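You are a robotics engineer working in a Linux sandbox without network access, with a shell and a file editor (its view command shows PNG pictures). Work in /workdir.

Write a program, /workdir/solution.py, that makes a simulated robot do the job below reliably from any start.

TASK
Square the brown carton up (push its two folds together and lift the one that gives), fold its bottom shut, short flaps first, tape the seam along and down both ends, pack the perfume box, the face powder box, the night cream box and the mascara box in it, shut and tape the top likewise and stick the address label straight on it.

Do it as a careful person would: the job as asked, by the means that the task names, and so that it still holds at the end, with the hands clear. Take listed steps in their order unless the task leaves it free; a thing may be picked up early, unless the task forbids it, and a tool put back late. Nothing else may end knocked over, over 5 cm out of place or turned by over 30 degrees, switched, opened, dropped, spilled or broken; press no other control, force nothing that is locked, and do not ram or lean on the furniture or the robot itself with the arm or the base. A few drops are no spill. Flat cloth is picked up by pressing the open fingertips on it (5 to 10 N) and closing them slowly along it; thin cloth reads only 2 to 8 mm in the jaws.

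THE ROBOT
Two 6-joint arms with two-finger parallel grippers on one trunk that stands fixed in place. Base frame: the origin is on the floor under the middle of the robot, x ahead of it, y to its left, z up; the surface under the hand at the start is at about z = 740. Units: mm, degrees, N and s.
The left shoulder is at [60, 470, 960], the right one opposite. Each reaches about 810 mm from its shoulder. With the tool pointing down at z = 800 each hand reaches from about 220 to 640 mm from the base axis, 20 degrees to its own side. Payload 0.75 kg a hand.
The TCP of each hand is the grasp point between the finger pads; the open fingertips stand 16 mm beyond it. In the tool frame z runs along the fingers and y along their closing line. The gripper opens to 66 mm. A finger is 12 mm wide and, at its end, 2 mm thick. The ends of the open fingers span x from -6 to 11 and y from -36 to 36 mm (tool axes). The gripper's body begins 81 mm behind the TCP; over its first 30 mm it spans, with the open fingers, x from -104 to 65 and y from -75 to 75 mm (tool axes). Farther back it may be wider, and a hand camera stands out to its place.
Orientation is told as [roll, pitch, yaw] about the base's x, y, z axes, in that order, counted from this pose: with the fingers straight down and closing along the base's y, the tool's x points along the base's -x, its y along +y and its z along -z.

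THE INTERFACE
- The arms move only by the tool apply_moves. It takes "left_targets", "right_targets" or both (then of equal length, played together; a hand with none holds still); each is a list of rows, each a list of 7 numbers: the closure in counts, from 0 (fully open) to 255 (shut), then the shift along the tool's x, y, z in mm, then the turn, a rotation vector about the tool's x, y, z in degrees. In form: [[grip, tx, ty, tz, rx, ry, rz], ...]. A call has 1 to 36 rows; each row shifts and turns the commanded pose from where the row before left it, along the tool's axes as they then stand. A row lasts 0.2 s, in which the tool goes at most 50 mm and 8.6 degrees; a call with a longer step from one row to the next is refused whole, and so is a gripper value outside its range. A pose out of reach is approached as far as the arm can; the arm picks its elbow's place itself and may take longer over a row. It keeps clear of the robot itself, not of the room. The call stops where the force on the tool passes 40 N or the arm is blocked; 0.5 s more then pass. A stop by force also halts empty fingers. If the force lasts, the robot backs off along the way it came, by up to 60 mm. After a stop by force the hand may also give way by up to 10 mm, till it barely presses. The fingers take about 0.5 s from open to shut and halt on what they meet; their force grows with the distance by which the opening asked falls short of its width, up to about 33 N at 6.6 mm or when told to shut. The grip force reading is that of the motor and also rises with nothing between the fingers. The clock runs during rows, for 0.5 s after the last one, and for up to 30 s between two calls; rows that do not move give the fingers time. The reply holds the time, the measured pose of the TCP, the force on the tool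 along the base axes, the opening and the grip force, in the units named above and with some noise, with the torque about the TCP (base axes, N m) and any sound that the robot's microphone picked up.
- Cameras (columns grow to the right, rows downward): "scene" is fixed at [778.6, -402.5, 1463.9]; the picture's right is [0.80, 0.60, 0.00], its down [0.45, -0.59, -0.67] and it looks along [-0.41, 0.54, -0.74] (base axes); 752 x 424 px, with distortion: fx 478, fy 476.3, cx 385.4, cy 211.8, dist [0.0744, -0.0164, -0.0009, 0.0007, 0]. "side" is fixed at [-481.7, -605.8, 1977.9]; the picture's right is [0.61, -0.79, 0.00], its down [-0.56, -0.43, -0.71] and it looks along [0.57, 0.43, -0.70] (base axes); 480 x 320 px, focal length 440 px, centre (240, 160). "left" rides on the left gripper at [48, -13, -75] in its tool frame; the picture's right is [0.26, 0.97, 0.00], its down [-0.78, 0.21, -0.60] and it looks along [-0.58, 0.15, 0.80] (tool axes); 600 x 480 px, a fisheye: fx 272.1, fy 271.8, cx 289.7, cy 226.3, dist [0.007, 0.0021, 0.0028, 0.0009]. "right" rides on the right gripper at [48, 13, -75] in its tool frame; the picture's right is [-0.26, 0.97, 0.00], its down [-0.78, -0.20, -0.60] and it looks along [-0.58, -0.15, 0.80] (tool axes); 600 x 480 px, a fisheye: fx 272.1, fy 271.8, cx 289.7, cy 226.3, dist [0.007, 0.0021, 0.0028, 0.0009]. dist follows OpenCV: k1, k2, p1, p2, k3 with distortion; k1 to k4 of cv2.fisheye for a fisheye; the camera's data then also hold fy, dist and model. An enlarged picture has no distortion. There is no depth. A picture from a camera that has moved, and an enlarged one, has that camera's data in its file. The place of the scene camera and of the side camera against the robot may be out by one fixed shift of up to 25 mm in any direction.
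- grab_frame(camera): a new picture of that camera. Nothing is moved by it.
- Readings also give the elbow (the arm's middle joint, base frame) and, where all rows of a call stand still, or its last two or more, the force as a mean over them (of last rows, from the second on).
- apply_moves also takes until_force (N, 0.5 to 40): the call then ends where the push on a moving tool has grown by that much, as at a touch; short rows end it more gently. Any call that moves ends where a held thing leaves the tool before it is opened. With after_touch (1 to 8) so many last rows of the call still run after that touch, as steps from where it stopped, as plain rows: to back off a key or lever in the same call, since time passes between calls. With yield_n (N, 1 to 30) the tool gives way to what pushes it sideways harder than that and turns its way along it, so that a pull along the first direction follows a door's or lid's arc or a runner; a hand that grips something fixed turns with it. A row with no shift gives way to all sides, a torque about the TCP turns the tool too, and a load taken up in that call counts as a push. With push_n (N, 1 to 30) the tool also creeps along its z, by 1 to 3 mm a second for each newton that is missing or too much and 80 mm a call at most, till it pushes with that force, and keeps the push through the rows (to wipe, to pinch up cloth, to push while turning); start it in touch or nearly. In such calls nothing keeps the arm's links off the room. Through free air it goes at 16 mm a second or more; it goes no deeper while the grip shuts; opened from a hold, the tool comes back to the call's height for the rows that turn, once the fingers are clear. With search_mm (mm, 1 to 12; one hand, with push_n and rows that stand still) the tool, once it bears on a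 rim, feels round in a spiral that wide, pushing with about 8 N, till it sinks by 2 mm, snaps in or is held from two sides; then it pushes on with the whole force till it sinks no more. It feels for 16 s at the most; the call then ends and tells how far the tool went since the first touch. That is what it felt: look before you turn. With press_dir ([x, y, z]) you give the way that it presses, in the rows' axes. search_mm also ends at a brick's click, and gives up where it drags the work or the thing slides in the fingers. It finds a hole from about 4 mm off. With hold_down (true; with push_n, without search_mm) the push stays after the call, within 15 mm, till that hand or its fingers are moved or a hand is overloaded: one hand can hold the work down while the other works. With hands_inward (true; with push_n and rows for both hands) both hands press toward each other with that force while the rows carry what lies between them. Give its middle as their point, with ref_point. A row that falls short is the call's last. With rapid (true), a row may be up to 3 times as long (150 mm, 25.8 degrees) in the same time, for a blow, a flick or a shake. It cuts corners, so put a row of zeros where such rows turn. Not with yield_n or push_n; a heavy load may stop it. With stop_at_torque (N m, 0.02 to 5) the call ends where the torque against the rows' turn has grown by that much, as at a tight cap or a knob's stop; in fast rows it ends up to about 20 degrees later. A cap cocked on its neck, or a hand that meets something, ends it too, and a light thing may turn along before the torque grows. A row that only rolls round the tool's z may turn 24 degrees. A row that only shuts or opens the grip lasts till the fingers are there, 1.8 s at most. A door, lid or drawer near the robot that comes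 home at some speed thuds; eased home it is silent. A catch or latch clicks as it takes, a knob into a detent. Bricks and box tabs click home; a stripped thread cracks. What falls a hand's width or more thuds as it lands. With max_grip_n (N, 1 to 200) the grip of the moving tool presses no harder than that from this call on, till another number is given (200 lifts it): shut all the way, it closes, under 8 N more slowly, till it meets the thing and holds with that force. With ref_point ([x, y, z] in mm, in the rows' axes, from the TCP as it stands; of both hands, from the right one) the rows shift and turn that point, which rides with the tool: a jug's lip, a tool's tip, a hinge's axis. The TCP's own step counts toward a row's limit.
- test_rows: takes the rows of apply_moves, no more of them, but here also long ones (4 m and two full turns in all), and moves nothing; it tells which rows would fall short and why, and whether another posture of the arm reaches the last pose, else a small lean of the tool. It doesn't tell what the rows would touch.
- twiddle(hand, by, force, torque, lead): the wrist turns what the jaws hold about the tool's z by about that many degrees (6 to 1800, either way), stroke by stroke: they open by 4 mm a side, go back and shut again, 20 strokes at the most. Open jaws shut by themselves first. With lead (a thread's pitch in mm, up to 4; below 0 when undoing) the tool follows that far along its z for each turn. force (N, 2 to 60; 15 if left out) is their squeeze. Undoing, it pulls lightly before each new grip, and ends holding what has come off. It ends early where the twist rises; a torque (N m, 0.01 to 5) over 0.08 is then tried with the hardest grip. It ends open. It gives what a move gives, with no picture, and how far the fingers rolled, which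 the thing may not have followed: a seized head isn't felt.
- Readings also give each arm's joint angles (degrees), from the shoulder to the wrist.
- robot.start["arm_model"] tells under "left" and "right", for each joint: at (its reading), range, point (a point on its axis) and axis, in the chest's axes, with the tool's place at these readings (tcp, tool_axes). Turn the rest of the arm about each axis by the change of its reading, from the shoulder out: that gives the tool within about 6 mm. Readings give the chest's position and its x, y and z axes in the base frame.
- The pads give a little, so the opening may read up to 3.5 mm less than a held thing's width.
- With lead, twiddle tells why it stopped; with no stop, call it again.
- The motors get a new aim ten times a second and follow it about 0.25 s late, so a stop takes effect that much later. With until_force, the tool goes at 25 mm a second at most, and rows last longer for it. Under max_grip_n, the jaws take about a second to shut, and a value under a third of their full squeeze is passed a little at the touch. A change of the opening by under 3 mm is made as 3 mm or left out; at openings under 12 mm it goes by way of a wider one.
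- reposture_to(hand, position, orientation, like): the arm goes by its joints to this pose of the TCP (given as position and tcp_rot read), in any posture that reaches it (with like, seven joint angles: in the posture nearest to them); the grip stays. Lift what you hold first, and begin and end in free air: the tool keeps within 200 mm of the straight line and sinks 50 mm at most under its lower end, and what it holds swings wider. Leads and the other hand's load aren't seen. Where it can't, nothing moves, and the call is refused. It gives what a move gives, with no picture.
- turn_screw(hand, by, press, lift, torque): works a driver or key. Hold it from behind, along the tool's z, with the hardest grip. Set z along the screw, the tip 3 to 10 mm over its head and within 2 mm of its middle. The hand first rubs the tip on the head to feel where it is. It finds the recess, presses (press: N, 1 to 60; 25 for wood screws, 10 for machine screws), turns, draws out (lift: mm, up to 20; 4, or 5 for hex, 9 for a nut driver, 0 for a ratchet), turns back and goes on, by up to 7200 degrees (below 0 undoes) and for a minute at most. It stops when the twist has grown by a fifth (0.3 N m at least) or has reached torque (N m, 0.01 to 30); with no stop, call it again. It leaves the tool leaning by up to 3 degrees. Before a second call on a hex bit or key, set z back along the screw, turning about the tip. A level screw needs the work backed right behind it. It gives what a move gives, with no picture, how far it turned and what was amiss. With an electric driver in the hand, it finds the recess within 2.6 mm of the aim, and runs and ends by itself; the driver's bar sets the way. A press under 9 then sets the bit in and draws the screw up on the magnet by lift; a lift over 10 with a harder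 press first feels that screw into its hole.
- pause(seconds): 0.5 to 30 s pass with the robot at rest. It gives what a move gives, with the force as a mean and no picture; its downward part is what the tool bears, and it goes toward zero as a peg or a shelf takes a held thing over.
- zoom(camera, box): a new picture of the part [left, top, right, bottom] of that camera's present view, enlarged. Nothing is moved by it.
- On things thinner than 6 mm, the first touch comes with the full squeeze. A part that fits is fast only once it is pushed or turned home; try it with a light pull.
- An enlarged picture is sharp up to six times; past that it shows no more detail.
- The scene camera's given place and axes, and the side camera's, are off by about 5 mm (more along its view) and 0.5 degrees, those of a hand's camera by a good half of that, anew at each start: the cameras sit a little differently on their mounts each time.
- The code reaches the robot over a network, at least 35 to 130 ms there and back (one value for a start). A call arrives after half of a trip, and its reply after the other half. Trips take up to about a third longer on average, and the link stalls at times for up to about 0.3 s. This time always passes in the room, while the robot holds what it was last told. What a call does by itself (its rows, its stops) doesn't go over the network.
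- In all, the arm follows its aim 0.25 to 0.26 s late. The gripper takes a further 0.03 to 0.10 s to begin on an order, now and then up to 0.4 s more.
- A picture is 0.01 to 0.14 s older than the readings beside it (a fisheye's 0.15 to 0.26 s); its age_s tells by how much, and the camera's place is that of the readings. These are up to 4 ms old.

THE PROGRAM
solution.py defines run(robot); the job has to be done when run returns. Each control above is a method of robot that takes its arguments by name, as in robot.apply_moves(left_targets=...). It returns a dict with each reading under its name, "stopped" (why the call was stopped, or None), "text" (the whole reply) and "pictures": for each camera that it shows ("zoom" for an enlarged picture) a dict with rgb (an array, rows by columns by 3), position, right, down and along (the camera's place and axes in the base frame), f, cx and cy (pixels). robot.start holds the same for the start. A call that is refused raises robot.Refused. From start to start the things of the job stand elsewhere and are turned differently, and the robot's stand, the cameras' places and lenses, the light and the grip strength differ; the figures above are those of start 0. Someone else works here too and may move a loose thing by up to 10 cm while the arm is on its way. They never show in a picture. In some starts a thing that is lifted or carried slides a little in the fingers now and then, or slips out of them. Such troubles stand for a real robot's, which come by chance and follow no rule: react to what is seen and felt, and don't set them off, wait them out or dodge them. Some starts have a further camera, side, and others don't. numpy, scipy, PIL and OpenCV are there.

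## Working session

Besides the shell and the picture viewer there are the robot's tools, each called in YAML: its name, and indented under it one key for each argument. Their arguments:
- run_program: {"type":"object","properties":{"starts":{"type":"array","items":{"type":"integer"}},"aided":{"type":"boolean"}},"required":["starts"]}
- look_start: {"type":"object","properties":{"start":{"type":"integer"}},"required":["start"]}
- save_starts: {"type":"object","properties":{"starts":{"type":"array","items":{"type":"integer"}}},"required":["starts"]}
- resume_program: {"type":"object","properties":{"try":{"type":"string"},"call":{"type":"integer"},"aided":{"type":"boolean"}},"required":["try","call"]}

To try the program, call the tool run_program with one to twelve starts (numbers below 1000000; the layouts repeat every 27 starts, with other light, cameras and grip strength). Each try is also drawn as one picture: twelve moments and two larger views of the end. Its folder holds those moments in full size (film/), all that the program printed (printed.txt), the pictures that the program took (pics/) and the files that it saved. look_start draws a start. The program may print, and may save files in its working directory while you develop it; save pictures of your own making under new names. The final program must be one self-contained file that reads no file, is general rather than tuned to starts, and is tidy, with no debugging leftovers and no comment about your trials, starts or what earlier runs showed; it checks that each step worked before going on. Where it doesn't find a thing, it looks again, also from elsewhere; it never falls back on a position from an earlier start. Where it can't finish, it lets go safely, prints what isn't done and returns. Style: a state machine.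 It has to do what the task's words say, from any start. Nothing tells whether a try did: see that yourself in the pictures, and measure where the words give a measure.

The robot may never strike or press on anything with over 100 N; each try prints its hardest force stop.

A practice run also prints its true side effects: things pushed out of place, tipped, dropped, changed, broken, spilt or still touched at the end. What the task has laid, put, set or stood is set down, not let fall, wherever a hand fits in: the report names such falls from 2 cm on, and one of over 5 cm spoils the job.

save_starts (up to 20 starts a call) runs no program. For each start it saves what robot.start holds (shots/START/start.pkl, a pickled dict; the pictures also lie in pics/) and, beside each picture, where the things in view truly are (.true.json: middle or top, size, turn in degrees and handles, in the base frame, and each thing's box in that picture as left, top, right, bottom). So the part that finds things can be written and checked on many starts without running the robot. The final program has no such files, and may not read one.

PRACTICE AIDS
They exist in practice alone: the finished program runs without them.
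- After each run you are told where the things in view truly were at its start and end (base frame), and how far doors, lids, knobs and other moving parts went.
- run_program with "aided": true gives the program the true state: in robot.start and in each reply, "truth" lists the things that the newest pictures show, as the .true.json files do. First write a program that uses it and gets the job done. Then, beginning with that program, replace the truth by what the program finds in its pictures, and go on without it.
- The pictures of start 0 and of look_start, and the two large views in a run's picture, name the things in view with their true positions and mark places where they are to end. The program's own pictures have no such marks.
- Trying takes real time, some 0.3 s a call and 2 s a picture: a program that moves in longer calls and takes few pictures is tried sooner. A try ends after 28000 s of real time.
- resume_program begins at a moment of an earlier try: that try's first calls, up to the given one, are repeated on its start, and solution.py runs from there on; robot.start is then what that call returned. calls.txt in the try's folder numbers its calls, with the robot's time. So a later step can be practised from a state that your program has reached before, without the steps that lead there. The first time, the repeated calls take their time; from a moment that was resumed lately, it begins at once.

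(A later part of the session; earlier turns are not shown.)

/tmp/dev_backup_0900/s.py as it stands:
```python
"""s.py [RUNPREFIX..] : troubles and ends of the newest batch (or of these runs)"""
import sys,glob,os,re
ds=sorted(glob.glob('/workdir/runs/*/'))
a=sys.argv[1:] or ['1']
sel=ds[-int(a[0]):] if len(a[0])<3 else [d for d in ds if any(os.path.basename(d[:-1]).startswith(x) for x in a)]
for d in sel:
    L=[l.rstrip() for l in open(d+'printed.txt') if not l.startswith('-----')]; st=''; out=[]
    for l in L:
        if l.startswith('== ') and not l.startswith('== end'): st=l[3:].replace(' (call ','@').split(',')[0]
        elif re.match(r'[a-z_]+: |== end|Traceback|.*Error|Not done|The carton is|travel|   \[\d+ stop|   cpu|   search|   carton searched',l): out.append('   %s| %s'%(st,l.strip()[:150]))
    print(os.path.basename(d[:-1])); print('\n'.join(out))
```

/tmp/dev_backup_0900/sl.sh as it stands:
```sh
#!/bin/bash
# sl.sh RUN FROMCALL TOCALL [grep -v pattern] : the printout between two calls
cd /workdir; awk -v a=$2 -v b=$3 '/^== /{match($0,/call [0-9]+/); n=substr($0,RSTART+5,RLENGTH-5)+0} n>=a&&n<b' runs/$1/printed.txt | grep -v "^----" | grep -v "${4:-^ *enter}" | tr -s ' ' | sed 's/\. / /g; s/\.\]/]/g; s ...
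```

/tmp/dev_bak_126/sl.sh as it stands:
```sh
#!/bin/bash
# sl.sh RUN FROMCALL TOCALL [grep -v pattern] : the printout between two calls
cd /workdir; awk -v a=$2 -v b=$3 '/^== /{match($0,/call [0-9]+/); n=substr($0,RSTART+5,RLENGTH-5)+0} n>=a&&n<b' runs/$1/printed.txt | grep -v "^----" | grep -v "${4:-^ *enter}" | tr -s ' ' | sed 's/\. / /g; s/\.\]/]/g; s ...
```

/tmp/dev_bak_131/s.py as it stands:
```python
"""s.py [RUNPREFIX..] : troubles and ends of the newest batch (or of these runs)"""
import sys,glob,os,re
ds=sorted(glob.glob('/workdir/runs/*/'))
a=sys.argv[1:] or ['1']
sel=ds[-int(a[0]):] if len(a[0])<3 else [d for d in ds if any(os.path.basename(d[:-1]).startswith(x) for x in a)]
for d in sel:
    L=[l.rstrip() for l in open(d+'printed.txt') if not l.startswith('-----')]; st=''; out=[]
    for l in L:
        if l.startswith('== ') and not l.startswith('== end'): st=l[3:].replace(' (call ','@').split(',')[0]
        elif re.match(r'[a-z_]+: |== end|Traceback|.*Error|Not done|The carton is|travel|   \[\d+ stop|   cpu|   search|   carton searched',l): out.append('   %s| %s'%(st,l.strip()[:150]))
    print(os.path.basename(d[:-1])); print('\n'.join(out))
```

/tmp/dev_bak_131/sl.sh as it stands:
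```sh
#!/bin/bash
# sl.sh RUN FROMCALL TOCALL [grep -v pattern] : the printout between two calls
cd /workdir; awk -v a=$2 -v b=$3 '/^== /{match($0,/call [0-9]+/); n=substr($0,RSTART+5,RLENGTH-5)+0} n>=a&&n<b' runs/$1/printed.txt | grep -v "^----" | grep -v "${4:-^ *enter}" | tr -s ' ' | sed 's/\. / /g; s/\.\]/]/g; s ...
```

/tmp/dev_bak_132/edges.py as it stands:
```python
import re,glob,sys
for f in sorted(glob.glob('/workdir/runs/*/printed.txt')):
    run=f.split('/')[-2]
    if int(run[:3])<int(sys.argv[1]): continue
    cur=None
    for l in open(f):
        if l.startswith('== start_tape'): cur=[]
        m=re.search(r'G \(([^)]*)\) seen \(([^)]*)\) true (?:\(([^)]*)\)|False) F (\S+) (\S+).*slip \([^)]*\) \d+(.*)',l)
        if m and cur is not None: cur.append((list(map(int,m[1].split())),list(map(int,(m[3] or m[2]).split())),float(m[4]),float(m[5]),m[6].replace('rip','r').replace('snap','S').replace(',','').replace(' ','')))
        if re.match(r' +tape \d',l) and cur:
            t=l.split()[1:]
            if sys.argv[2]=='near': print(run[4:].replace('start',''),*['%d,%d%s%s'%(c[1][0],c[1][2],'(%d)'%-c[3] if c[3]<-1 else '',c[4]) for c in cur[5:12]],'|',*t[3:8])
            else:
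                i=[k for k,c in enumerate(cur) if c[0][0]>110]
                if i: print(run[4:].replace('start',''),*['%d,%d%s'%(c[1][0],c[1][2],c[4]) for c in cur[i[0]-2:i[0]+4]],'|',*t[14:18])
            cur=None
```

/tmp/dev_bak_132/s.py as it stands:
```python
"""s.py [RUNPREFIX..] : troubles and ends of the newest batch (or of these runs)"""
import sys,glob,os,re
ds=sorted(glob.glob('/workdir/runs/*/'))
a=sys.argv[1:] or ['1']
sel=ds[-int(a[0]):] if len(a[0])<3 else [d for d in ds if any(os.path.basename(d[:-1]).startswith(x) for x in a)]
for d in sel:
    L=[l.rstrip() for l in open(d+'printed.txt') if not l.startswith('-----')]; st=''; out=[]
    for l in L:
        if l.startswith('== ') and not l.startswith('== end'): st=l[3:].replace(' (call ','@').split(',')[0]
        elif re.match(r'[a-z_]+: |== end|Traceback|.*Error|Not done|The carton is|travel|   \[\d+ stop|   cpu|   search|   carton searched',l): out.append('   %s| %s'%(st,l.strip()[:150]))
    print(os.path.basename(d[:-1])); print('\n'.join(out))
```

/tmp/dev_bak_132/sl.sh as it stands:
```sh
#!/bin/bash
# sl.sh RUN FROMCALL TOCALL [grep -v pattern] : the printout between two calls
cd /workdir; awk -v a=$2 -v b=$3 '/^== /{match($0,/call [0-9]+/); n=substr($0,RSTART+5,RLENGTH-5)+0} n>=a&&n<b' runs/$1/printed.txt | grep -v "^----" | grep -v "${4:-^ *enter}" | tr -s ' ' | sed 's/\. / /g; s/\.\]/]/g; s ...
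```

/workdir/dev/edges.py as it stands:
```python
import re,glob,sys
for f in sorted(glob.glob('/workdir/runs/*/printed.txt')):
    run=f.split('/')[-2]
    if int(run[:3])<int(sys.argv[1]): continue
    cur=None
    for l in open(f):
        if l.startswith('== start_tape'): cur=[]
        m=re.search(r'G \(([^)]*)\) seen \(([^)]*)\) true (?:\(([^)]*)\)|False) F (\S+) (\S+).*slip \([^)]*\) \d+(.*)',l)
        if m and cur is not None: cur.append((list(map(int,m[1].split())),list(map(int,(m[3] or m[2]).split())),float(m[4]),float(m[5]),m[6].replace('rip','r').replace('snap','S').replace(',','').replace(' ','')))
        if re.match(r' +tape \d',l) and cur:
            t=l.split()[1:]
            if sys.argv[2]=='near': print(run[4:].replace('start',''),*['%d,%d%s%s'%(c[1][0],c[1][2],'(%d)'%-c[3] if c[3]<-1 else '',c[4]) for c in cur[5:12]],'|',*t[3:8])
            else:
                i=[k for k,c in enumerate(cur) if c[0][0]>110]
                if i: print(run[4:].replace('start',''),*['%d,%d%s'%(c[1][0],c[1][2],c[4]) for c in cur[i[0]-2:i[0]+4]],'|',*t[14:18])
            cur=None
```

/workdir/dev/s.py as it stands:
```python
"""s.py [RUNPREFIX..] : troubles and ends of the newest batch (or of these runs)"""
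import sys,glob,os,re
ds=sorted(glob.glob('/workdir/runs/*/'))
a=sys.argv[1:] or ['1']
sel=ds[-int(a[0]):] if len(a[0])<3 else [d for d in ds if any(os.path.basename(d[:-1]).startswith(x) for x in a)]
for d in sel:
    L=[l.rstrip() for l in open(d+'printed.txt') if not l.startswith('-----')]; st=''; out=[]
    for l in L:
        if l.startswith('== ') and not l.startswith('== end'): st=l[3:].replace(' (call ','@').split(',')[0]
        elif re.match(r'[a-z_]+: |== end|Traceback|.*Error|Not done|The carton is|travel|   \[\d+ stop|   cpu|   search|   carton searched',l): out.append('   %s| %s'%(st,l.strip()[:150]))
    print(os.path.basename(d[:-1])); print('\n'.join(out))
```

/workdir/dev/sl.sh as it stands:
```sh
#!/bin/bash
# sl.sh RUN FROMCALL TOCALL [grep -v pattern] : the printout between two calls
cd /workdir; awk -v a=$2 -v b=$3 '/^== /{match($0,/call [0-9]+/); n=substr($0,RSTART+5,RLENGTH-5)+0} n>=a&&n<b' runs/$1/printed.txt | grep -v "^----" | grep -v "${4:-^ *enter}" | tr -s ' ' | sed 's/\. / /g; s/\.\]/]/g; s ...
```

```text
truly, at the start (base frame, mm): perfume box middle [293.0, 273.0, 757.0], turned -163.0 degrees; brown carton inside top [366.0, 128.0, 813.0], turned -95.0 degrees; face powder box middle [308.0, -225.0, 752.0], turned 93.0 degrees; night cream box middle [589.0, 179.0, 758.0], turned -162.0 degrees; mascara box middle [408.0, -177.0, 751.0], turned -21.0 degrees; address label middle [506.0, -186.0, 815.0], turned -92.0 degrees; brown carton right bottom flap middle [312.0, -37.0, 744.0], turned to -0.0 degrees (shut 90.0, open 0.0); brown carton left bottom flap middle [331.0, 162.0, 748.0], turned to 0.0 degrees (shut 90.0, open 0.0); brown carton left wall middle [408.0, 155.0, 748.0], turned to 2.0 degrees (shut 90.0, open 0.0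); brown carton right wall middle [389.0, -45.0, 744.0], turned to 2.0 degrees (shut 90.0, open 0.0); brown carton back bottom flap middle [311.0, -7.0, 751.0], turned to 0.0 degrees (shut 90.0, open 0.0); brown carton back wall middle [392.0, -15.0, 751.0], turned to 178.0 degrees (shut 90.0, open 0.0); brown carton front bottom flap middle [324.0, 132.0, 742.0], turned to 0.0 degrees (shut 90.0, open 0.0); brown carton left top flap middle [485.0, 147.0, 748.0], turned to 0.0 degrees (shut 90.0, open 0.0); brown carton right top flap middle [466.0, -52.0, 744.0], turned to -0.0 degrees (shut 90.0, open 0.0); brown carton back top flap middle [473.0, -22.0, 751.0], turned to 0.0 degrees (shut 90.0, open 0.0)
truly, at the end (base frame, mm): brown carton middle [364.0, 166.0, 787.0], turned 22.0 degrees; address label middle [407.0, 68.0, 835.0], turned -68.0 degrees; pink sponge pack middle [405.0, -410.0, 785.0], turned -90.0 degrees; purple sponge pack middle [305.0, -410.0, 785.0], turned -90.0 degrees; orange sponge pack middle [505.0, -410.0, 785.0], turned -90.0 degrees; red tape gun middle [486.0, 413.0, 769.0], turned 7.0 degrees; hook rack sign middle [345.0, -625.0, 766.0], turned -90.0 degrees; hook rack base middle [465.0, -625.0, 751.0], turned -90.0 degrees; notched bar middle [280.0, -625.0, 749.0], turned -90.0 degrees
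truly, parts that move: brown carton right bottom flap turns from 90 (shut) to 0 (open) degrees: -0 at the start, -0.8 to 96 on the way, 89.7 at the end; brown carton left bottom flap turns from 90 (shut) to 0 (open) degrees: 0 at the start, 0 to 93.9 on the way, 89.7 at the end; brown carton left wall turns from 90 (shut) to 0 (open) degrees: 2 at the start, 2 to 135 on the way, 89.2 at the end; brown carton right wall turns from 90 (shut) to 0 (open) degrees: 2 at the start, 2 to 135 on the way, 89.2 at the end; brown carton back bottom flap turns from 90 (shut) to 0 (open) degrees: 0 at the start, -1.9 to 90.3 on the way, 90 at the end; brown carton back wall turns from 90 (shut) to 0 (open) degrees: 178 at the start, 45 to 178 on the way, 90.8 at the end; brown carton front bottom flap turns from 90 (shut) to 0 (open) degrees: 0 at the start, -1.5 to 90.3 on the way, 90 at the end; brown carton left top flap turns from 90 (shut) to 0 (open) degrees: 0 at the start, -0.4 to 93.7 on the way, 89.8 at the end
 50. 52. 14. 85. 62.] 166
== press_label (call 1182, 2044 s)
== check_label (call 1209, 2078 s)
   label on lid [-0.  -0.2 -0.4] 0.99
  L end w 6.1 ('in tool', array([ 75.1, 537.4, 284.4]), 'on carton', array([ -0.6, -30.6,  47.6]), 'yaw -90.0', 'tilt', 0, [60.0, 40.0, 0.0], [835.0, 835.0]) dev [0. 0. 0.] [3.3 0.2 3.3] snap
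== finish (call 1225, 2109 s)
== end at done (call 1226, 2110 s) 0 to do
------------------------------------------------------------------------------------------------------------------------------------------------------------------------------------------------------------------------------------------------------------------------------------------------------------------------------------------------------------------------------------------------------------------------------------------------------------------------------------------------------------------------------------------------------------------------------------------------------------------------------------------------------------------------------------------------------------------------------------------------------------------------------------------------------------------------------------------------------------------------------------------------------------------------------------------------------------------------------------------------------------------------------------------------------------------------------------------------------------------------------------------------------------------------------------------------------------------------------------------------------------------------------------------------------------------------------------------------------------------------------------------------------------------------------------------------------------------------------------------------------------------------------------------------------------------------------------------------------------------------------------------------------------------------------------------------------------------------------------------------------------------------------------------------------------------------------------------------------------------------------------------------------------------------------------------------------------------------------------------------------------------------------------------------------------------------------------------------------------------------------------------------------------------------------------

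start 204: the program ran to its end; ended at 2165 s after 1339 calls; force stops 0; side effects: none; picture: runs/143_start204/film.png
truly, at the start (base frame, mm): perfume box middle [373.0, 262.0, 757.0], turned 121.0 degrees; brown carton inside top [455.0, 105.0, 813.0], turned -90.0 degrees; face powder box middle [445.0, -283.0, 752.0], turned -140.0 degrees; night cream box middle [537.0, 294.0, 758.0], turned 123.0 degrees; mascara box middle [665.0, -125.0, 751.0], turned -121.0 degrees; address label middle [613.0, -240.0, 815.0], turned -90.0 degrees; hook rack sign middle [445.0, -625.0, 766.0], turned -90.0 degrees; notched bar middle [380.0, -625.0, 749.0], turned -90.0 degrees; brown carton left bottom flap middle [418.0, 135.0, 748.0], turned to 0.0 degrees (shut 90.0, open 0.0); brown carton front bottom flap middle [414.0, 105.0, 742.0], turned to 0.0 degrees (shut 90.0, open 0.0); brown carton left wall middle [495.0, 135.0, 748.0], turned to 2.0 degrees (shut 90.0, open 0.0); saddle hook middle [456.0, -825.0, 771.0], turned -90.0 degrees; saddle hook middle [456.0, -870.0, 771.0], turned -90.0 degrees; red tape gun middle [523.0, 411.0, 769.0], turned 0.0 degrees; brown carton left top flap middle [572.0, 135.0, 748.0], turned to 0.0 degrees (shut 90.0, open 0.0); hook holder middle [478.0, -870.0, 760.0], turned -90.0 degrees
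truly, at the end (base frame, mm): brown carton middle [370.0, 162.0, 787.0], turned 20.0 degrees; address label middle [405.0, 61.0, 835.0], turned -69.0 degrees; purple sponge pack middle [405.0, -410.0, 785.0], turned -90.0 degrees; pink sponge pack middle [505.0, -410.0, 785.0], turned -90.0 degrees; hook rack sign middle [445.0, -625.0, 766.0], turned -90.0 degrees; red tape gun middle [524.0, 403.0, 769.0], turned 0.0 degrees; notched bar middle [380.0, -625.0, 749.0], turned -90.0 degrees; orange sponge pack middle [605.0, -410.0, 785.0], turned -90.0 degrees
truly, parts that move: brown carton left bottom flap turns from 90 (shut) to 0 (open) degrees: 0 at the start, 0 to 92.3 on the way, 89.7 at the end; brown carton front bottom flap turns from 90 (shut) to 0 (open) degrees: 0 at the start, -1.5 to 90.3 on the way, 90 at the end; brown carton left wall turns from 90 (shut) to 0 (open) degrees: 2 at the start, 2 to 135 on the way, 89.3 at the end; brown carton left top flap turns from 90 (shut) to 0 (open) degrees: 0 at the start, -1.2 to 95.9 on the way, 89.8 at the end; brown carton front top flap turns from 90 (shut) to 0 (open) degrees: 0 at the start, -85.1 to 90.3 on the way, 90.1 at the end; brown carton back bottom flap turns from 90 (shut) to 0 (open) degrees: 0 at the start, -1.5 to 90.3 on the way, 90 at the end; brown carton back wall turns from 90 (shut) to 0 (open) degrees: 178 at the start, 45 to 178 on the way, 90.7 at the end; brown carton right bottom flap turns from 90 (shut) to 0 (open) degrees: -0 at the start, -0.4 to 93.5 on the way, 89.7 at the end

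== press_label (call 1292, 2096 s)
== check_label (call 1322, 2130 s)
   route right 249
   label on lid [-3.  -1.2  1.1] 0.99
  L end w 6.0 ('in tool', array([ 75. , 531.1, 283.3]), 'on carton', array([ -2.1, -36.4,  47.6]), 'yaw -89.7', 'tilt', 0, [60.0, 40.0, 0.0], [835.0, 835.0]) dev [-1.  1.  1.] [ 0.3  0.3 -2.5] snap
== finish (call 1338, 2164 s)
== end at done (call 1339, 2165 s) 0 to do
----------------------------------------------------------------------------------------------------------------------------------------------------------------------------------------------------------------------------------------------------------------------------------------------------------------------------------------------------------------------------------------------------------------------------------------------------------------------------------------------------------------------------------------------------------------------------------------------------------------------------------------------------------------------------------------------------------------------------------------------------------------------------------------------------------------------------------------------------------------------------------------------------------------------------------------------------------------------------------------------------------------------------------------------------------------------------------------------------------------------------------------------------------------------------------------------------------------------------------------------------------------------------------------------------------------------------------------------------------------------------------------------------------------------------------------------------------------------------------------------------------------------------------------------------------------------------------------------------------------------------------------------------------------------------------------------------------------------------------------------------------------------------------------------------------------------------------------------------------------------------------------------------------------------------------------------------------------------------------------------------------------------------------------------------------------------------------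--------------------------------------------------------------------------------------------------

start 203: the program ran to its end; ended at 2352 s after 1428 calls; force stops 0; side effects: none; picture: runs/143_start203/film.png
truly, at the start (base frame, mm): perfume box middle [367.0, 316.0, 757.0], turned 109.0 degrees; brown carton inside top [421.0, 155.0, 813.0], turned -91.0 degrees; face powder box middle [327.0, -143.0, 752.0], turned 36.0 degrees; night cream box middle [483.0, 352.0, 758.0], turned -146.0 degrees; mascara box middle [469.0, -139.0, 751.0], turned 75.0 degrees; address label middle [564.0, -217.0, 815.0], turned -115.0 degrees; brown carton right bottom flap middle [379.0, -14.0, 744.0], turned to -0.0 degrees (shut 90.0, open 0.0); brown carton back bottom flap middle [376.0, 17.0, 751.0], turned to 0.0 degrees (shut 90.0, open 0.0); brown carton right wall middle [456.0, -16.0, 744.0], turned to 2.0 degrees (shut 90.0, open 0.0); brown carton back wall middle [457.0, 15.0, 751.0], turned to 178.0 degrees (shut 90.0, open 0.0); brown carton right top flap middle [534.0, -18.0, 744.0], turned to -0.0 degrees (shut 90.0, open 0.0); brown carton left bottom flap middle [384.0, 187.0, 748.0], turned to 0.0 degrees (shut 90.0, open 0.0); brown carton left wall middle [461.0, 185.0, 748.0], turned to 2.0 degrees (shut 90.0, open 0.0); brown carton back top flap middle [538.0, 12.0, 751.0], turned to 0.0 degrees (shut 90.0, open 0.0); purple sponge pack middle [355.0, -360.0, 785.0], turned -90.0 degrees; brown carton front bottom flap middle [379.0, 157.0, 742.0], turned to 0.0 degrees (shut 90.0, open 0.0)
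truly, at the end (base frame, mm): brown carton middle [346.0, 124.0, 787.0], turned 21.0 degrees; address label middle [383.0, 25.0, 835.0], turned -69.0 degrees; purple sponge pack middle [355.0, -360.0, 785.0], turned -90.0 degrees; red tape gun middle [452.0, 507.0, 769.0], turned 4.0 degrees; hook rack sign middle [395.0, -575.0, 766.0], turned -90.0 degrees; pink sponge pack middle [455.0, -360.0, 785.0], turned -90.0 degrees; notched bar middle [330.0, -575.0, 749.0], turned -90.0 degrees; orange sponge pack middle [555.0, -360.0, 785.0], turned -90.0 degrees; hook rack base middle [515.0, -575.0, 751.0], turned -90.0 degrees
truly, parts that move: brown carton right bottom flap turns from 90 (shut) to 0 (open) degrees: -0 at the start, -1.1 to 98.8 on the way, 89.7 at the end; brown carton back bottom flap turns from 90 (shut) to 0 (open) degrees: 0 at the start, -1.5 to 90.3 on the way, 90 at the end; brown carton right wall turns from 90 (shut) to 0 (open) degrees: 2 at the start, 2 to 135 on the way, 89.4 at the end; brown carton back wall turns from 90 (shut) to 0 (open) degrees: 178 at the start, 45 to 178 on the way, 90.6 at the end; brown carton right top flap turns from 90 (shut) to 0 (open) degrees: -0 at the start, -0.4 to 95.1 on the way, 89.8 at the end; brown carton left bottom flap turns from 90 (shut) to 0 (open) degrees: 0 at the start, 0 to 90 on the way, 89.7 at the end; brown carton left wall turns from 90 (shut) to 0 (open) degrees: 2 at the start, 2 to 135 on the way, 89.4 at the end; brown carton back top flap turns from 90 (shut) to 0 (open) degrees: 0 at the start, -81 to 90.4 on the way, 90.2 at the end

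== press_label (call 1382, 2281 s)
== check_label (call 1410, 2315 s)
   route right 169
   label on lid [-2.7  0.2  0.3] 0.98
  L end w 6.4 ('in tool', array([ 94.5, 492.4, 278.1]), 'on carton', array([  1.3, -37.7,  47.6]), 'yaw -90.5', 'tilt', 0, [60.0, 40.0, 0.0], [835.0, 835.0]) dev [-0.  2.  1.] [ 0.1 -0.3 -1.9] snap
== finish (call 1427, 2351 s)
== end at done (call 1428, 2352 s) 0 to do
----------------------------------------------------------------------------------------------------------------------------------------------------------------------------------------------------------------------------------------------------------------------------------------------------------------------------------------------------------------------------------------------------------------------------------------------------------------------------------------------------------------------------------------------------------------------------------------------------------------------------------------------------------------------------------------------------------------------------------------------------------------------------------------------------------------------------------------------------------------------------------------------------------------------------------------------------------------------------------------------------------------------------------------------------------------------------------------------------------------------------------------------------------------------------------------------------------------------------------------------------------------------------------------------------------------------------------------------------------------------------------------------------------------------------------------------------------------------------------------------------------------------------------------------------------------------------------------------------------------------------------------------------------------------------------------------------------------------------------------------------------------------------------------------------------------------------------------------------------------------------------------------------------------------------------------------------------------------------------------------------------------------------------------------------------------------------------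--------------------------------------------------------------------------------------------------

start 196: the program ran to its end; ended at 2075 s after 1220 calls; force stops 0; side effects: none; picture: runs/143_start196/film.png
truly, at the start (base frame, mm): brown carton middle [436.0, 36.0, 742.0], turned -83.0 degrees; perfume box middle [394.0, 260.0, 757.0], turned -78.0 degrees; brown carton inside top [397.0, 31.0, 813.0], turned -83.0 degrees; face powder box middle [386.0, -281.0, 752.0], turned -43.0 degrees; night cream box middle [594.0, 210.0, 758.0], turned 65.0 degrees; mascara box middle [506.0, -309.0, 751.0], turned -92.0 degrees; address label middle [599.0, -220.0, 815.0], turned -72.0 degrees; brown carton back bottom flap middle [373.0, -113.0, 751.0], turned to 0.0 degrees (shut 90.0, open 0.0); brown carton left bottom flap middle [355.0, 56.0, 748.0], turned to 0.0 degrees (shut 90.0, open 0.0); brown carton right bottom flap middle [381.0, -142.0, 744.0], turned to -0.0 degrees (shut 90.0, open 0.0); brown carton front bottom flap middle [355.0, 26.0, 742.0], turned to 0.0 degrees (shut 90.0, open 0.0); brown carton back wall middle [454.0, -102.0, 751.0], turned to 178.0 degrees (shut 90.0, open 0.0); brown carton left wall middle [432.0, 66.0, 748.0], turned to 2.0 degrees (shut 90.0, open 0.0); brown carton right wall middle [457.0, -133.0, 744.0], turned to 2.0 degrees (shut 90.0, open 0.0); brown carton left top flap middle [509.0, 76.0, 748.0], turned to 0.0 degrees (shut 90.0, open 0.0); brown carton back top flap middle [534.0, -92.0, 751.0], turned to 0.0 degrees (shut 90.0, open 0.0)
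truly, at the end (base frame, mm): brown carton middle [363.0, 160.0, 787.0], turned 25.0 degrees; address label middle [405.0, 62.0, 835.0], turned -65.0 degrees; purple sponge pack middle [405.0, -410.0, 785.0], turned -90.0 degrees; pink sponge pack middle [505.0, -410.0, 785.0], turned -90.0 degrees; hook rack sign middle [445.0, -625.0, 766.0], turned -90.0 degrees; notched bar middle [380.0, -625.0, 749.0], turned -90.0 degrees; orange sponge pack middle [605.0, -410.0, 785.0], turned -90.0 degrees; red tape gun middle [589.0, 389.0, 769.0], turned 3.0 degrees; hook rack base middle [565.0, -625.0, 751.0], turned -90.0 degrees
truly, parts that move: brown carton back bottom flap turns from 90 (shut) to 0 (open) degrees: 0 at the start, -1.5 to 90.4 on the way, 90 at the end; brown carton left bottom flap turns from 90 (shut) to 0 (open) degrees: 0 at the start, 0 to 92.8 on the way, 89.7 at the end; brown carton right bottom flap turns from 90 (shut) to 0 (open) degrees: -0 at the start, -0.1 to 104.9 on the way, 89.7 at the end; brown carton front bottom flap turns from 90 (shut) to 0 (open) degrees: 0 at the start, -1.5 to 90.3 on the way, 90 at the end; brown carton back wall turns from 90 (shut) to 0 (open) degrees: 178 at the start, 45 to 178 on the way, 91 at the end; brown carton left wall turns from 90 (shut) to 0 (open) degrees: 2 at the start, 2 to 135 on the way, 89 at the end; brown carton right wall turns from 90 (shut) to 0 (open) degrees: 2 at the start, 2 to 135 on the way, 89 at the end; brown carton left top flap turns from 90 (shut) to 0 (open) degrees: 0 at the start, -2.5 to 100.5 on the way, 89.9 at the end
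49. 53. 14. 84. 65.] 172
== press_label (call 1172, 2003 s)
== check_label (call 1202, 2040 s)
   label on lid [-3.1 -0.2  0.5] 0.98
  L end w 6.1 ('in tool', array([ 78.7, 529.1, 284.6]), 'on carton', array([ -3.9, -34.7,  47.6]), 'yaw -89.4', 'tilt', 0, [60.0, 40.0, 0.0], [835.0, 835.0]) dev [ 0.  0. -2.] [-2.9  1.4 -2. ]
== finish (call 1219, 2074 s)
== end at done (call 1220, 2075 s) 0 to do
---------------------------------------------------------------------------------------------------------------------------------------------------------------------------------------------------------------------------------------------------------------------------------------------------------------------------------------------------------------------------------------------------------------------------------------------------------------------------------------------------------------------------------------------------------------------------------------------------------------------------------------------------------------------------------------------------------------------------------------------------------------------------------------------------------------------------------------------------------------------------------------------------------------------------------------------------------------------------------------------------------------------------------------------------------------------------------------------------------------------------------------------------------------------------------------------------------------------------------------------------------------------------------------------------------------------------------------------------------------------------------------------------------------------------------------------------------------------------------------------------------------------------------------------------------------------------------------------------------------------------------------------------------------------------------------------------------------------------------------------------------------------------------------------------------------------------------------------------------------------------------------------------------------------------------------------------------------------------------------------------------------------------------------------------------------------------------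---------------------------------------------------------------------------------------------------
```

```bash
cd /workdir && python3 dev/s.py 143 | cut -c1-200; python3 dev/edges.py 143 far | cut -c1-120; grep -h "^ *tape " runs/143_*/printed.txt | tr -s ' '
```

```text
143_start196
   finish@1219| == end at done (call 1220, 2075 s) 0 to do
143_start197
   finish@1225| == end at done (call 1226, 2110 s) 0 to do
143_start199
   clear@87| clear: the night cream box is not in the left hand
   search_box@102| search night cream box [405. 311.  65.] 0.48 [411. 309.  64.] 0.41 [0. 0. 0.] 0.00 [412. 302.  89.] 0.38
   finish@1220| == end at done (call 1221, 2025 s) 0 to do
143_start203
   start_tape@456| start_tape: the tape has not caught
   start_tape@1044| start_tape: the tape has not caught
   start_tape@1122| start_tape: the tape has not caught
   finish@1427| == end at done (call 1428, 2352 s) 0 to do
143_start204
   clear@107| [117 stop: stopped in row 4 (left hand): the held thing left the tool; the comman]
   clear@107| clear: stopped in row 4 (left hand): the held thing left the tool; the commanded pose is now the measured one
   search_box@123| search perfume box [372. 260.  30.] 0.87 [369. 265.  30.] 0.63 [376. 262.   1.] 0.68 [372. 268.   1.] 0.55
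   clear@135| [149 stop: stopped in row 3 (left hand): the held thing left the tool; the comman]
   clear@135| clear: stopped in row 3 (left hand): the held thing left the tool; the commanded pose is now the measured one
   search_box@156| search perfume box [458. 546. 181.] 0.64 [456. 548.  25.] 0.32 [0. 0. 0.] 0.00 [0. 0. 0.] 0.00
   search_box@175| search mascara box [ 648. -155.  162.] 0.93 [ 648. -155.  162.] 0.93 [ 643. -153.  169.] 0.73 [ 642. -153.  169.] 0.73
   clear@189| [198 stop: stopped in row 4 (right hand): the held thing left the tool; the comma]
   clear@189| clear: stopped in row 4 (right hand): the held thing left the tool; the commanded pose is now the measured one
   search_box@205| search mascara box [ 643. -151.  163.] 0.81 [ 642. -151.  163.] 0.84 [ 639. -147.  130.] 0.36 [ 638. -148.  129.] 0.34
   finish@1338| == end at done (call 1339, 2165 s) 0 to do
143_start212
   finish@1185| == end at done (call 1186, 1938 s) 0 to do
143_start219
   find_things@85| cpu 16
   search_box@92| search mascara box [579. -62. 133.] 0.91 [578. -63. 133.] 0.97 [684.  70.  69.] 0.28 [685.  68.  88.] 0.42
   search_box@116| search mascara box [570. -72. 127.] 0.91 [569. -72. 127.] 0.94 [684.  77.  36.] 0.19 [684.  66.  84.] 0.42
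   search_box@138| search mascara box [542. -92. 137.] 0.92 [542. -92. 137.] 0.96 [686.  69.  73.] 0.29 [693.  67.  58.] 0.15
   search_box@159| search mascara box [536. -93. 136.] 0.85 [536. -94. 136.] 0.89 [669. -80.  92.] 0.10 [668. -80.  92.] 0.07
   search_box@183| search mascara box [529. -98. 143.] 0.81 [529. -98. 143.] 0.87 [668. -77.  91.] 0.16 [668. -78.  92.] 0.13
   clear@215| [223 stop: stopped in row 4 (right hand): the held thing left the tool; the comma]
   clear@215| clear: stopped in row 4 (right hand): the held thing left the tool; the commanded pose is now the measured one
   search_box@229| search face powder box [ 341. -236.   59.] 0.95 [ 329. -230.   59.] 0.35 [ 460. -353.   45.] 0.12 [ 471. -351.   91.] 0.45
   finish@1279| == end at done (call 1280, 2261 s) 0 to do
143_start221
   find_things@85| cpu 16
   clear@146| [157 stop: stopped in row 4 (right hand): the held thing left the tool; the comma]
   clear@146| clear: stopped in row 4 (right hand): the held thing left the tool; the commanded pose is now the measured one
   search_box@163| search face powder box [ 317. -306.   74.] 0.99 [ 303. -302.   74.] 0.44 [ 314. -304.  105.] 0.59 [ 313. -306.  142.] 0.25
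   clear@191| [204 stop: stopped in row 5 (left hand): the held thing left the tool; the comman]
   clear@191| clear: stopped in row 5 (left hand): the held thing left the tool; the commanded pose is now the measured one
   search_box@210| search face powder box [480. 167.  58.] 0.97 [473. 157. 145.] 0.28 [0. 0. 0.] 0.00 [465. 167. 161.] 0.24
   finish@1235| == end at done (call 1236, 2093 s) 0 to do
196 89,60r 101,60 122,54 119,28 117,23r 117,18 | 71 78 31 32
196 89,61r 102,60 119,61 117,35 116,23r 117,21 | 74 84 30 31
197 91,59r 106,57 118,65 116,36 115,26r 117,21 | 72 76 32 30
197 90,59r 105,63 124,61 120,34 116,23r 116,19 | 72 82 30 29
199 94,60r 111,58 127,67 126,36 117,29r 118,27 | 74 77 33 32
199 92,60r 110,56 127,59 124,35 118,25r 117,25 | 72 84 32 31
203 92,60r 115,54 125,55 124,31 122,14r 122,7r | 71 77 35 35
203 93,59r 115,52 127,54 124,32 119,7r 120,6 | 72 84 33 33
204 89,59r 107,58 118,59 120,38 119,18r 117,21 | 71 74 31 30
204 92,59r 109,54 122,56 122,29 118,15r 119,9 | 70 75 32 31
212 95,61r 114,59 129,63 124,34 115,29r 115,30 | 74 78 31 30
212 86,60r 105,56 122,54 120,28 115,24r 114,15 | 74 84 31 30
219 89,61r 104,65 120,70 119,42 117,28r 115,22r | 74 76 32 30
219 90,59r 102,61 122,60 119,31 115,27r 116,25 | 75 79 30 30
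221 98,59r 118,51 131,57 131,30 118,22r 118,19 | 74 77 32 32
221 94,61r 117,49 128,54 125,29 118,20r 118,16 | 73 88 29 29
tape gun [495.2 369.5 -0. ] 0.84
 tape 64 66 70 68 69 71 67 69 69 70 69 71 70 72 71 78 31 32 33 32
 tape 65 66 66 71 61 62 63 64 64 66 70 73 71 71 74 84 30 31 30 30
tape gun [392.5 387.7 3.9] 0.84
 tape 15 15 14 13 73 72 70 69 70 72 71 71 72 72 72 76 32 30 30 29
 tape 16 15 14 14 61 60 57 60 64 65 70 73 74 73 72 82 30 29 29 28
tape gun [430.4 404.7 0.7] 0.72
 tape 52 52 54 54 76 72 72 73 73 73 74 72 73 74 74 77 33 32 32 31
 tape 51 52 54 59 64 63 64 63 65 65 69 72 73 73 72 84 32 31 31 31
tape gun [350.7 489.6 0.6] 0.84
 tape 84 90 94 97 59 64 67 68 70 71 72 72 72 73 71 77 35 35 32 33
 tape 64 71 69 70 61 62 63 65 67 69 71 72 72 73 72 84 33 33 33 30
tape gun [429.7 393.1 0.2] 0.81
 tape 39 41 40 41 73 71 71 71 70 71 71 71 70 71 71 74 31 30 29 28
 tape 30 31 33 34 62 62 62 61 62 63 66 68 69 70 70 75 32 31 31 31
tape gun [468.3 496.6 6.3] 0.78
 tape 57 59 60 62 75 74 72 73 71 72 73 73 73 74 74 78 31 30 29 29
 tape 36 44 45 49 61 61 65 67 71 71 73 73 73 73 74 84 31 30 30 29
tape gun [401.1 466.9 3.4] 0.76
 tape 14 16 15 17 74 73 73 71 71 71 73 73 72 73 74 76 32 30 29 29
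 tape 20 18 17 17 61 62 60 61 63 66 68 71 72 72 75 79 30 30 30 30
tape gun [368.1 420.7 4.9] 0.57
 tape 16 17 20 22 72 73 71 74 71 71 71 72 73 75 74 77 32 32 32 31
 tape 12 11 13 14 59 60 65 66 66 68 69 73 75 75 73 88 29 29 29 27
```

```bash
cd /workdir && for c in 456 1044 1122; do W=140 dev/sl.sh 143_start203 $c $((c+1)); done; grep -n "== start_tape\|aimed\|station" runs/143_start203/printed.txt | cut -c1-150
```

```text
== start_tape (call 456, 881 s)
 G (-116 5 80 4 0) seen (-117 -1 3 80) true (-113 4 3 79) F 3.4 0.9 w 21.8 slip (-1 -2 -4 1) 88
 G (-116 5 80 7 0) seen (-115 -6 6 79) true (-111 -3 5 79) F 4.4 -0.2 w 22.7 slip (-1 -1 -6 5) 91
 G (-116 5 80 7 0) seen (-115 -8 1 79) true (-113 -4 -1 78) F 4.9 1.4 w 23.0 slip (-1 -1 -8 7) 89
 G (-116 11 80 7 2) seen (-115 -13 11 78) true (-112 -11 7 78) F 3.8 2.0 w 22.7 slip (0 0 -12 8) 90
 G (-116 24 80 7 2) seen (-115 -3 23 78) true (-113 -1 19 78) F 3.8 2.2 w 22.7 slip (0 0 -13 9) 90
 G (-116 39 80 7 3) seen (-115 -3 40 78) true (-112 0 36 78) F 3.8 2.6 w 22.7 slip (0 0 -14 9) 90
 G (-116 52 80 2 3) seen (-122 -12 55 77) true (-113 -18 47 78) F 0.7 2.0 w 22.1 slip (0 1 -18 8) 70
 G (-114 70 80 0 3) seen (-119 -5 72 78) true (-102 -10 65 82) F -0.3 2.4 w 21.6 slip (0 1 -21 5) 74
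 G (-98 68 80 1 1) seen (-93 -1 70 81) true (-80 -5 63 83) F -0.3 0.3 w 21.6 slip (0 2 -21 4) 76
 G (-94 62 80 2 -4) seen (-83 -3 67 82) true (-72 -3 61 84) F 0.2 -5.7 w 21.6 slip (0 2 -22 3) 81 rip
 G (-82 62 80 2 -6) seen (-72 0 67 82) true (-63 -2 60 83) F 0.4 -6.6 w 21.6 slip (0 2 -22 3) 81
start_tape: the tape has not caught
 T [375 63 856] hd 22.9 up -1.00 bb=90 bw=90 fb=90 lb=90 lt=0 lw=90 rb=90 rw=90
== start_tape (call 1044, 1818 s)
 G (-116 5 80 4 0) seen (-117 -10 4 79) true (-114 -11 -2 79) F 3.4 0.4 w 19.0 slip (0 6 -14 2) 80
 G (-116 5 80 7 0) seen (-118 -9 4 78) true (-114 -8 -4 78) F 4.5 0.7 w 20.2 slip (0 8 -17 7) 86
 G (-116 5 80 7 0) seen (-115 -2 3 78) true (-112 -2 -5 78) F 4.2 0.7 w 21.0 slip (0 8 -18 8) 87 rip
 G (-116 11 80 7 2) seen (-117 -1 13 77) true (-114 -1 5 77) F 4.2 1.2 w 21.0 slip (0 8 -18 9) 87 snap, rip
 G (-116 24 80 7 2) seen (-117 -1 26 78) true (-113 0 18 78) F 4.2 1.2 w 21.0 slip (0 8 -18 9) 87 rip
 G (-116 39 80 7 3) seen (-119 0 42 77) true (-113 0 33 78) F 4.2 2.0 w 21.0 slip (0 8 -18 9) 87
 G (-116 52 80 2 3) seen (-133 -1 56 75) true (-114 -5 45 80) F 2.1 1.8 w 19.3 slip (0 8 -18 9) 67
 G (-114 70 80 0 3) seen (-128 -3 73 76) true (-104 -11 62 82) F 0.1 2.0 w 18.8 slip (0 9 -19 8) 57
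 G (-98 68 80 1 1) seen (-105 -1 71 78) true (-83 -9 61 83) F 0.3 -0.0 w 18.8 slip (0 9 -20 7) 67
 G (-94 62 80 2 -4) seen (-98 -4 70 79) true (-78 -10 60 83) F 1.3 -7.1 w 18.8 slip (0 9 -20 6) 72
 G (-82 62 80 2 -6) seen (-81 -1 70 80) true (-65 -4 60 84) F 1.0 -7.7 w 18.8 slip (0 10 -22 5) 76 snap, rip
start_tape: the tape has not caught
 T [373 57 787] hd 21.4 up 1.00 bb=90 bt=90 bw=91 ft=90 lt=90 lw=89 rb=90 rt=90 rw=89
== start_tape (call 1122, 1924 s)
 G (-116 5 80 4 0) seen (-108 -19 4 81) true (-114 -31 -6 78) F 2.4 0.4 w 18.2 slip (0 13 -19 0) 63 snap
 G (-116 5 80 7 0) seen (-101 3 1 82) true (-111 -10 -9 78) F 4.3 1.5 w 18.5 slip (0 13 -19 0) 50
 G (-116 5 80 7 0) seen (-102 -2 1 82) true (-113 -9 -9 77) F 4.2 1.6 w 18.5 slip (0 14 -21 0) 50
 G (-116 11 80 7 2) seen (-102 -7 10 82) true (-114 -11 1 77) F 4.3 2.2 w 18.5 slip (0 15 -22 0) 58
 G (-116 24 80 7 2) seen (-101 -5 23 82) true (-114 -3 14 77) F 4.3 2.3 w 18.5 slip (0 15 -23 0) 59
 G (-116 39 80 7 3) seen (-101 -1 38 82) true (-112 1 28 78) F 4.3 3.5 w 18.5 slip (0 15 -24 0) 52
 G (-116 52 80 2 3) seen (-106 1 52 81) true (-111 -3 42 78) F 0.3 3.2 w 18.2 slip (0 15 -23 0) 58
 G (-114 70 80 0 3) seen (-115 -1 70 80) true (-119 -4 60 77) F 0.2 3.0 w 18.2 slip (0 15 -23 -1) 59
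 G (-98 68 80 1 1) seen (-96 1 69 80) true (-99 -4 60 78) F 0.8 0.6 w 17.9 slip (0 14 -23 -1) 60 rip
 G (-94 62 80 2 -4) seen (-97 -1 63 79) true (-106 -4 54 76) F 2.5 -4.3 w 18.2 slip (0 14 -23 -1) 50
 G (-82 62 80 2 -6) seen (-99 2 56 77) true (-111 -3 48 73) F 5.2 -3.4 w 18.2 slip (0 14 -23 -1) 56 rip
start_tape: the tape has not caught
 T [373 57 787] hd 21.4 up 1.00 bb=90 bt=90 bw=91 ft=90 lt=90 lw=89 rb=90 rt=90 rw=89
118:   aimed [-0.8  0.  -1.5  0.1 -3.8  0.1] 5
119:== start_tape (call 456, 881 s)
142:   aimed [ 0.4  0.1  2.7  0.  -4.1  0.5] 5
143:== start_tape (call 535, 987 s)
265:   aimed [  0.1   0.1   6.1   0.  -10.8   1.1] 2
266:== start_tape (call 1044, 1818 s)
288:   aimed [  0.    0.   10.3  -0.  -11.9   0.4] 2
289:== start_tape (call 1122, 1924 s)
311:   aimed [ 0.1  0.1  1.8  0.1 -8.1  2.5] 2
312:== start_tape (call 1202, 2032 s)
```

```bash
cd /workdir; ls; ls dev; wc -l dev/core.py dev/p_*.py; cat dev/final.sh
```

```text
__pycache__
dev
pics
runs
shots
solution.py
start0
v
c2.py
cal1.py
cal2.py
cal3.py
calib.py
cam_old.py
cands.py
core.py
core_old.py
cv.py
dbg.py
ed.py
edges.py
exp1.txt
final.sh
final_latest.txt
geo.py
harness.py
last.sh
layouts.py
lib0.py
m.py
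mj.sh
mk.sh
mock.py
mockjob.py
off.py
offjob.py
ol.py
ov.py
p_1cam.py
p_2room.py
p_3see.py
p_4scout.py
p_5ways.py
p_5yplan.py
p_6job.py
pack1.py
plans.py
pr.sh
pv.py
rp.sh
s.py
sl.sh
slips.py
snap.py
st.sh
std.txt
stubs.py
study1.py
sv.py
t.py
zs.sh
   427 dev/core.py
    26 dev/p_1cam.py
   196 dev/p_2room.py
   241 dev/p_3see.py
   303 dev/p_4scout.py
   349 dev/p_5ways.py
   208 dev/p_5yplan.py
  1044 dev/p_6job.py
  2794 total
#!/bin/bash
# builds the clean solution.py
cd /workdir; cat dev/core.py $(ls dev/p_*.py) | grep -v "# DEV" | sed 's/; self.share = best\[0\]//' > solution.py; python3 -m py_compile solution.py; cp solution.py dev/final_latest.txt
```

```bash
cd /workdir; grep -n "def " dev/p_6job.py
```

```text
17:    def __init__(self, robot):
29:    def advance(self):
41:    def tick(self, step):
45:    def back_off(self):
66:    def put_back(self, arm):
75:    def give_up(self):
82:    def finish(self):
86:    def take_up(self, arm, name, hand, height):
93:    def let_go(self, arm, width, *ways, step=15):
100:    def survey(self):
115:    def find_things(self):
120:        def sure(name, found, least):
140:    def note_box(self, box):
144:    def lies_flat(self):
147:    def search_box(self):
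176:    def measure_carton(self, sights, shape, guess, spread):
190:    def reach_box(self, arm, box, paths, grip):
201:    def take_box(self, arm, box, grips):
213:    def check_held(arm, box):
217:    def set_box(self, arm, box, grip, height=45.0):
228:    def relay_place(self, box, grip):
234:    def shove_box(self, arm, box, paths):
242:    def fetch(self, box):
263:    def count_stroke(self, or_else):
269:    def clear(self):
279:    def drag(self):
292:    def stroke(self, start, end):
309:    def at_folds(self, key, **where):
312:    def fold_tips(self):
316:    def press_folds(self, keys, least=0.0, **where):
323:    def reach_folds(self, keys, jaws, **where):
332:    def square(self):
361:    def square_on(self):
370:    def overbend(self):
375:        def press(keys):
390:    def check_square(self):
392:        def shape(x):
403:    def stand_up(self):
424:    def grip_flap(self, arm, hand):
430:    def check_flap(arm):
438:    def turned(self):
442:    def see_carton(self, arms, views=((30, 110), (55, 170, 30)), down=()):
455:    def press(self, rows):
460:    def enter(self, arm, poses, grip):
464:    def enter_any(self, arm, path, choices, grip):
468:    def move(self, arm, *poses, **options):
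471:    def push_flap(self, arm, hand, which, start, end, newtons):
486:    def check_arrived(or_else, *arms):
490:    def note_flaps(self, *angles):
494:    def crease_flaps(self):
513:    def fold_short_flaps(self):
532:    def hold_short_flaps(self):
537:        def overlaps():
557:    def trap_short_flaps(self):
562:        def path(lean):
574:    def bend_right_flap(self, start, end):
577:    def reach_left_flap(self):
585:    def fold_long_flaps(self):
604:    def press_left_flap(self):
614:    def shut_lid(self):
618:        def path(along):
634:    def beside_seam(self):
640:    def note_gun(self, pose):
643:    def take_gun(self):
671:    def look_for_gun(self, *middle):
676:    def search_gun(self):
683:    def has_gun(self):
686:    def check_gun(self):
691:    def gun_grip(self):
695:    def gun_hand(self, gun):
701:    def see_gun(self):
717:    def roll(self, *keys, step=5.0, axes=EY):
733:    def aim_gun(self):
746:    def start_tape(self):
761:    def run_tape(self):
786:    def put_gun_back(self):
803:    def after_gun(self):
806:    def tidy_gun(self):
838:    def check_tape(self):
857:    def tip_over(self):
868:        def carry(steps):
884:    def set_upright(self):
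901:    def spread_flaps(self):
925:    def pack(self):
943:    def note_packed(self, name, sight):
957:    def see_label(self):
971:    def take_label(self):
992:    def lay_label(self):
1014:    def dab(self, along, width):
1022:    def press_label(self):
1028:    def check_label(self):
1040:def run(robot):
```

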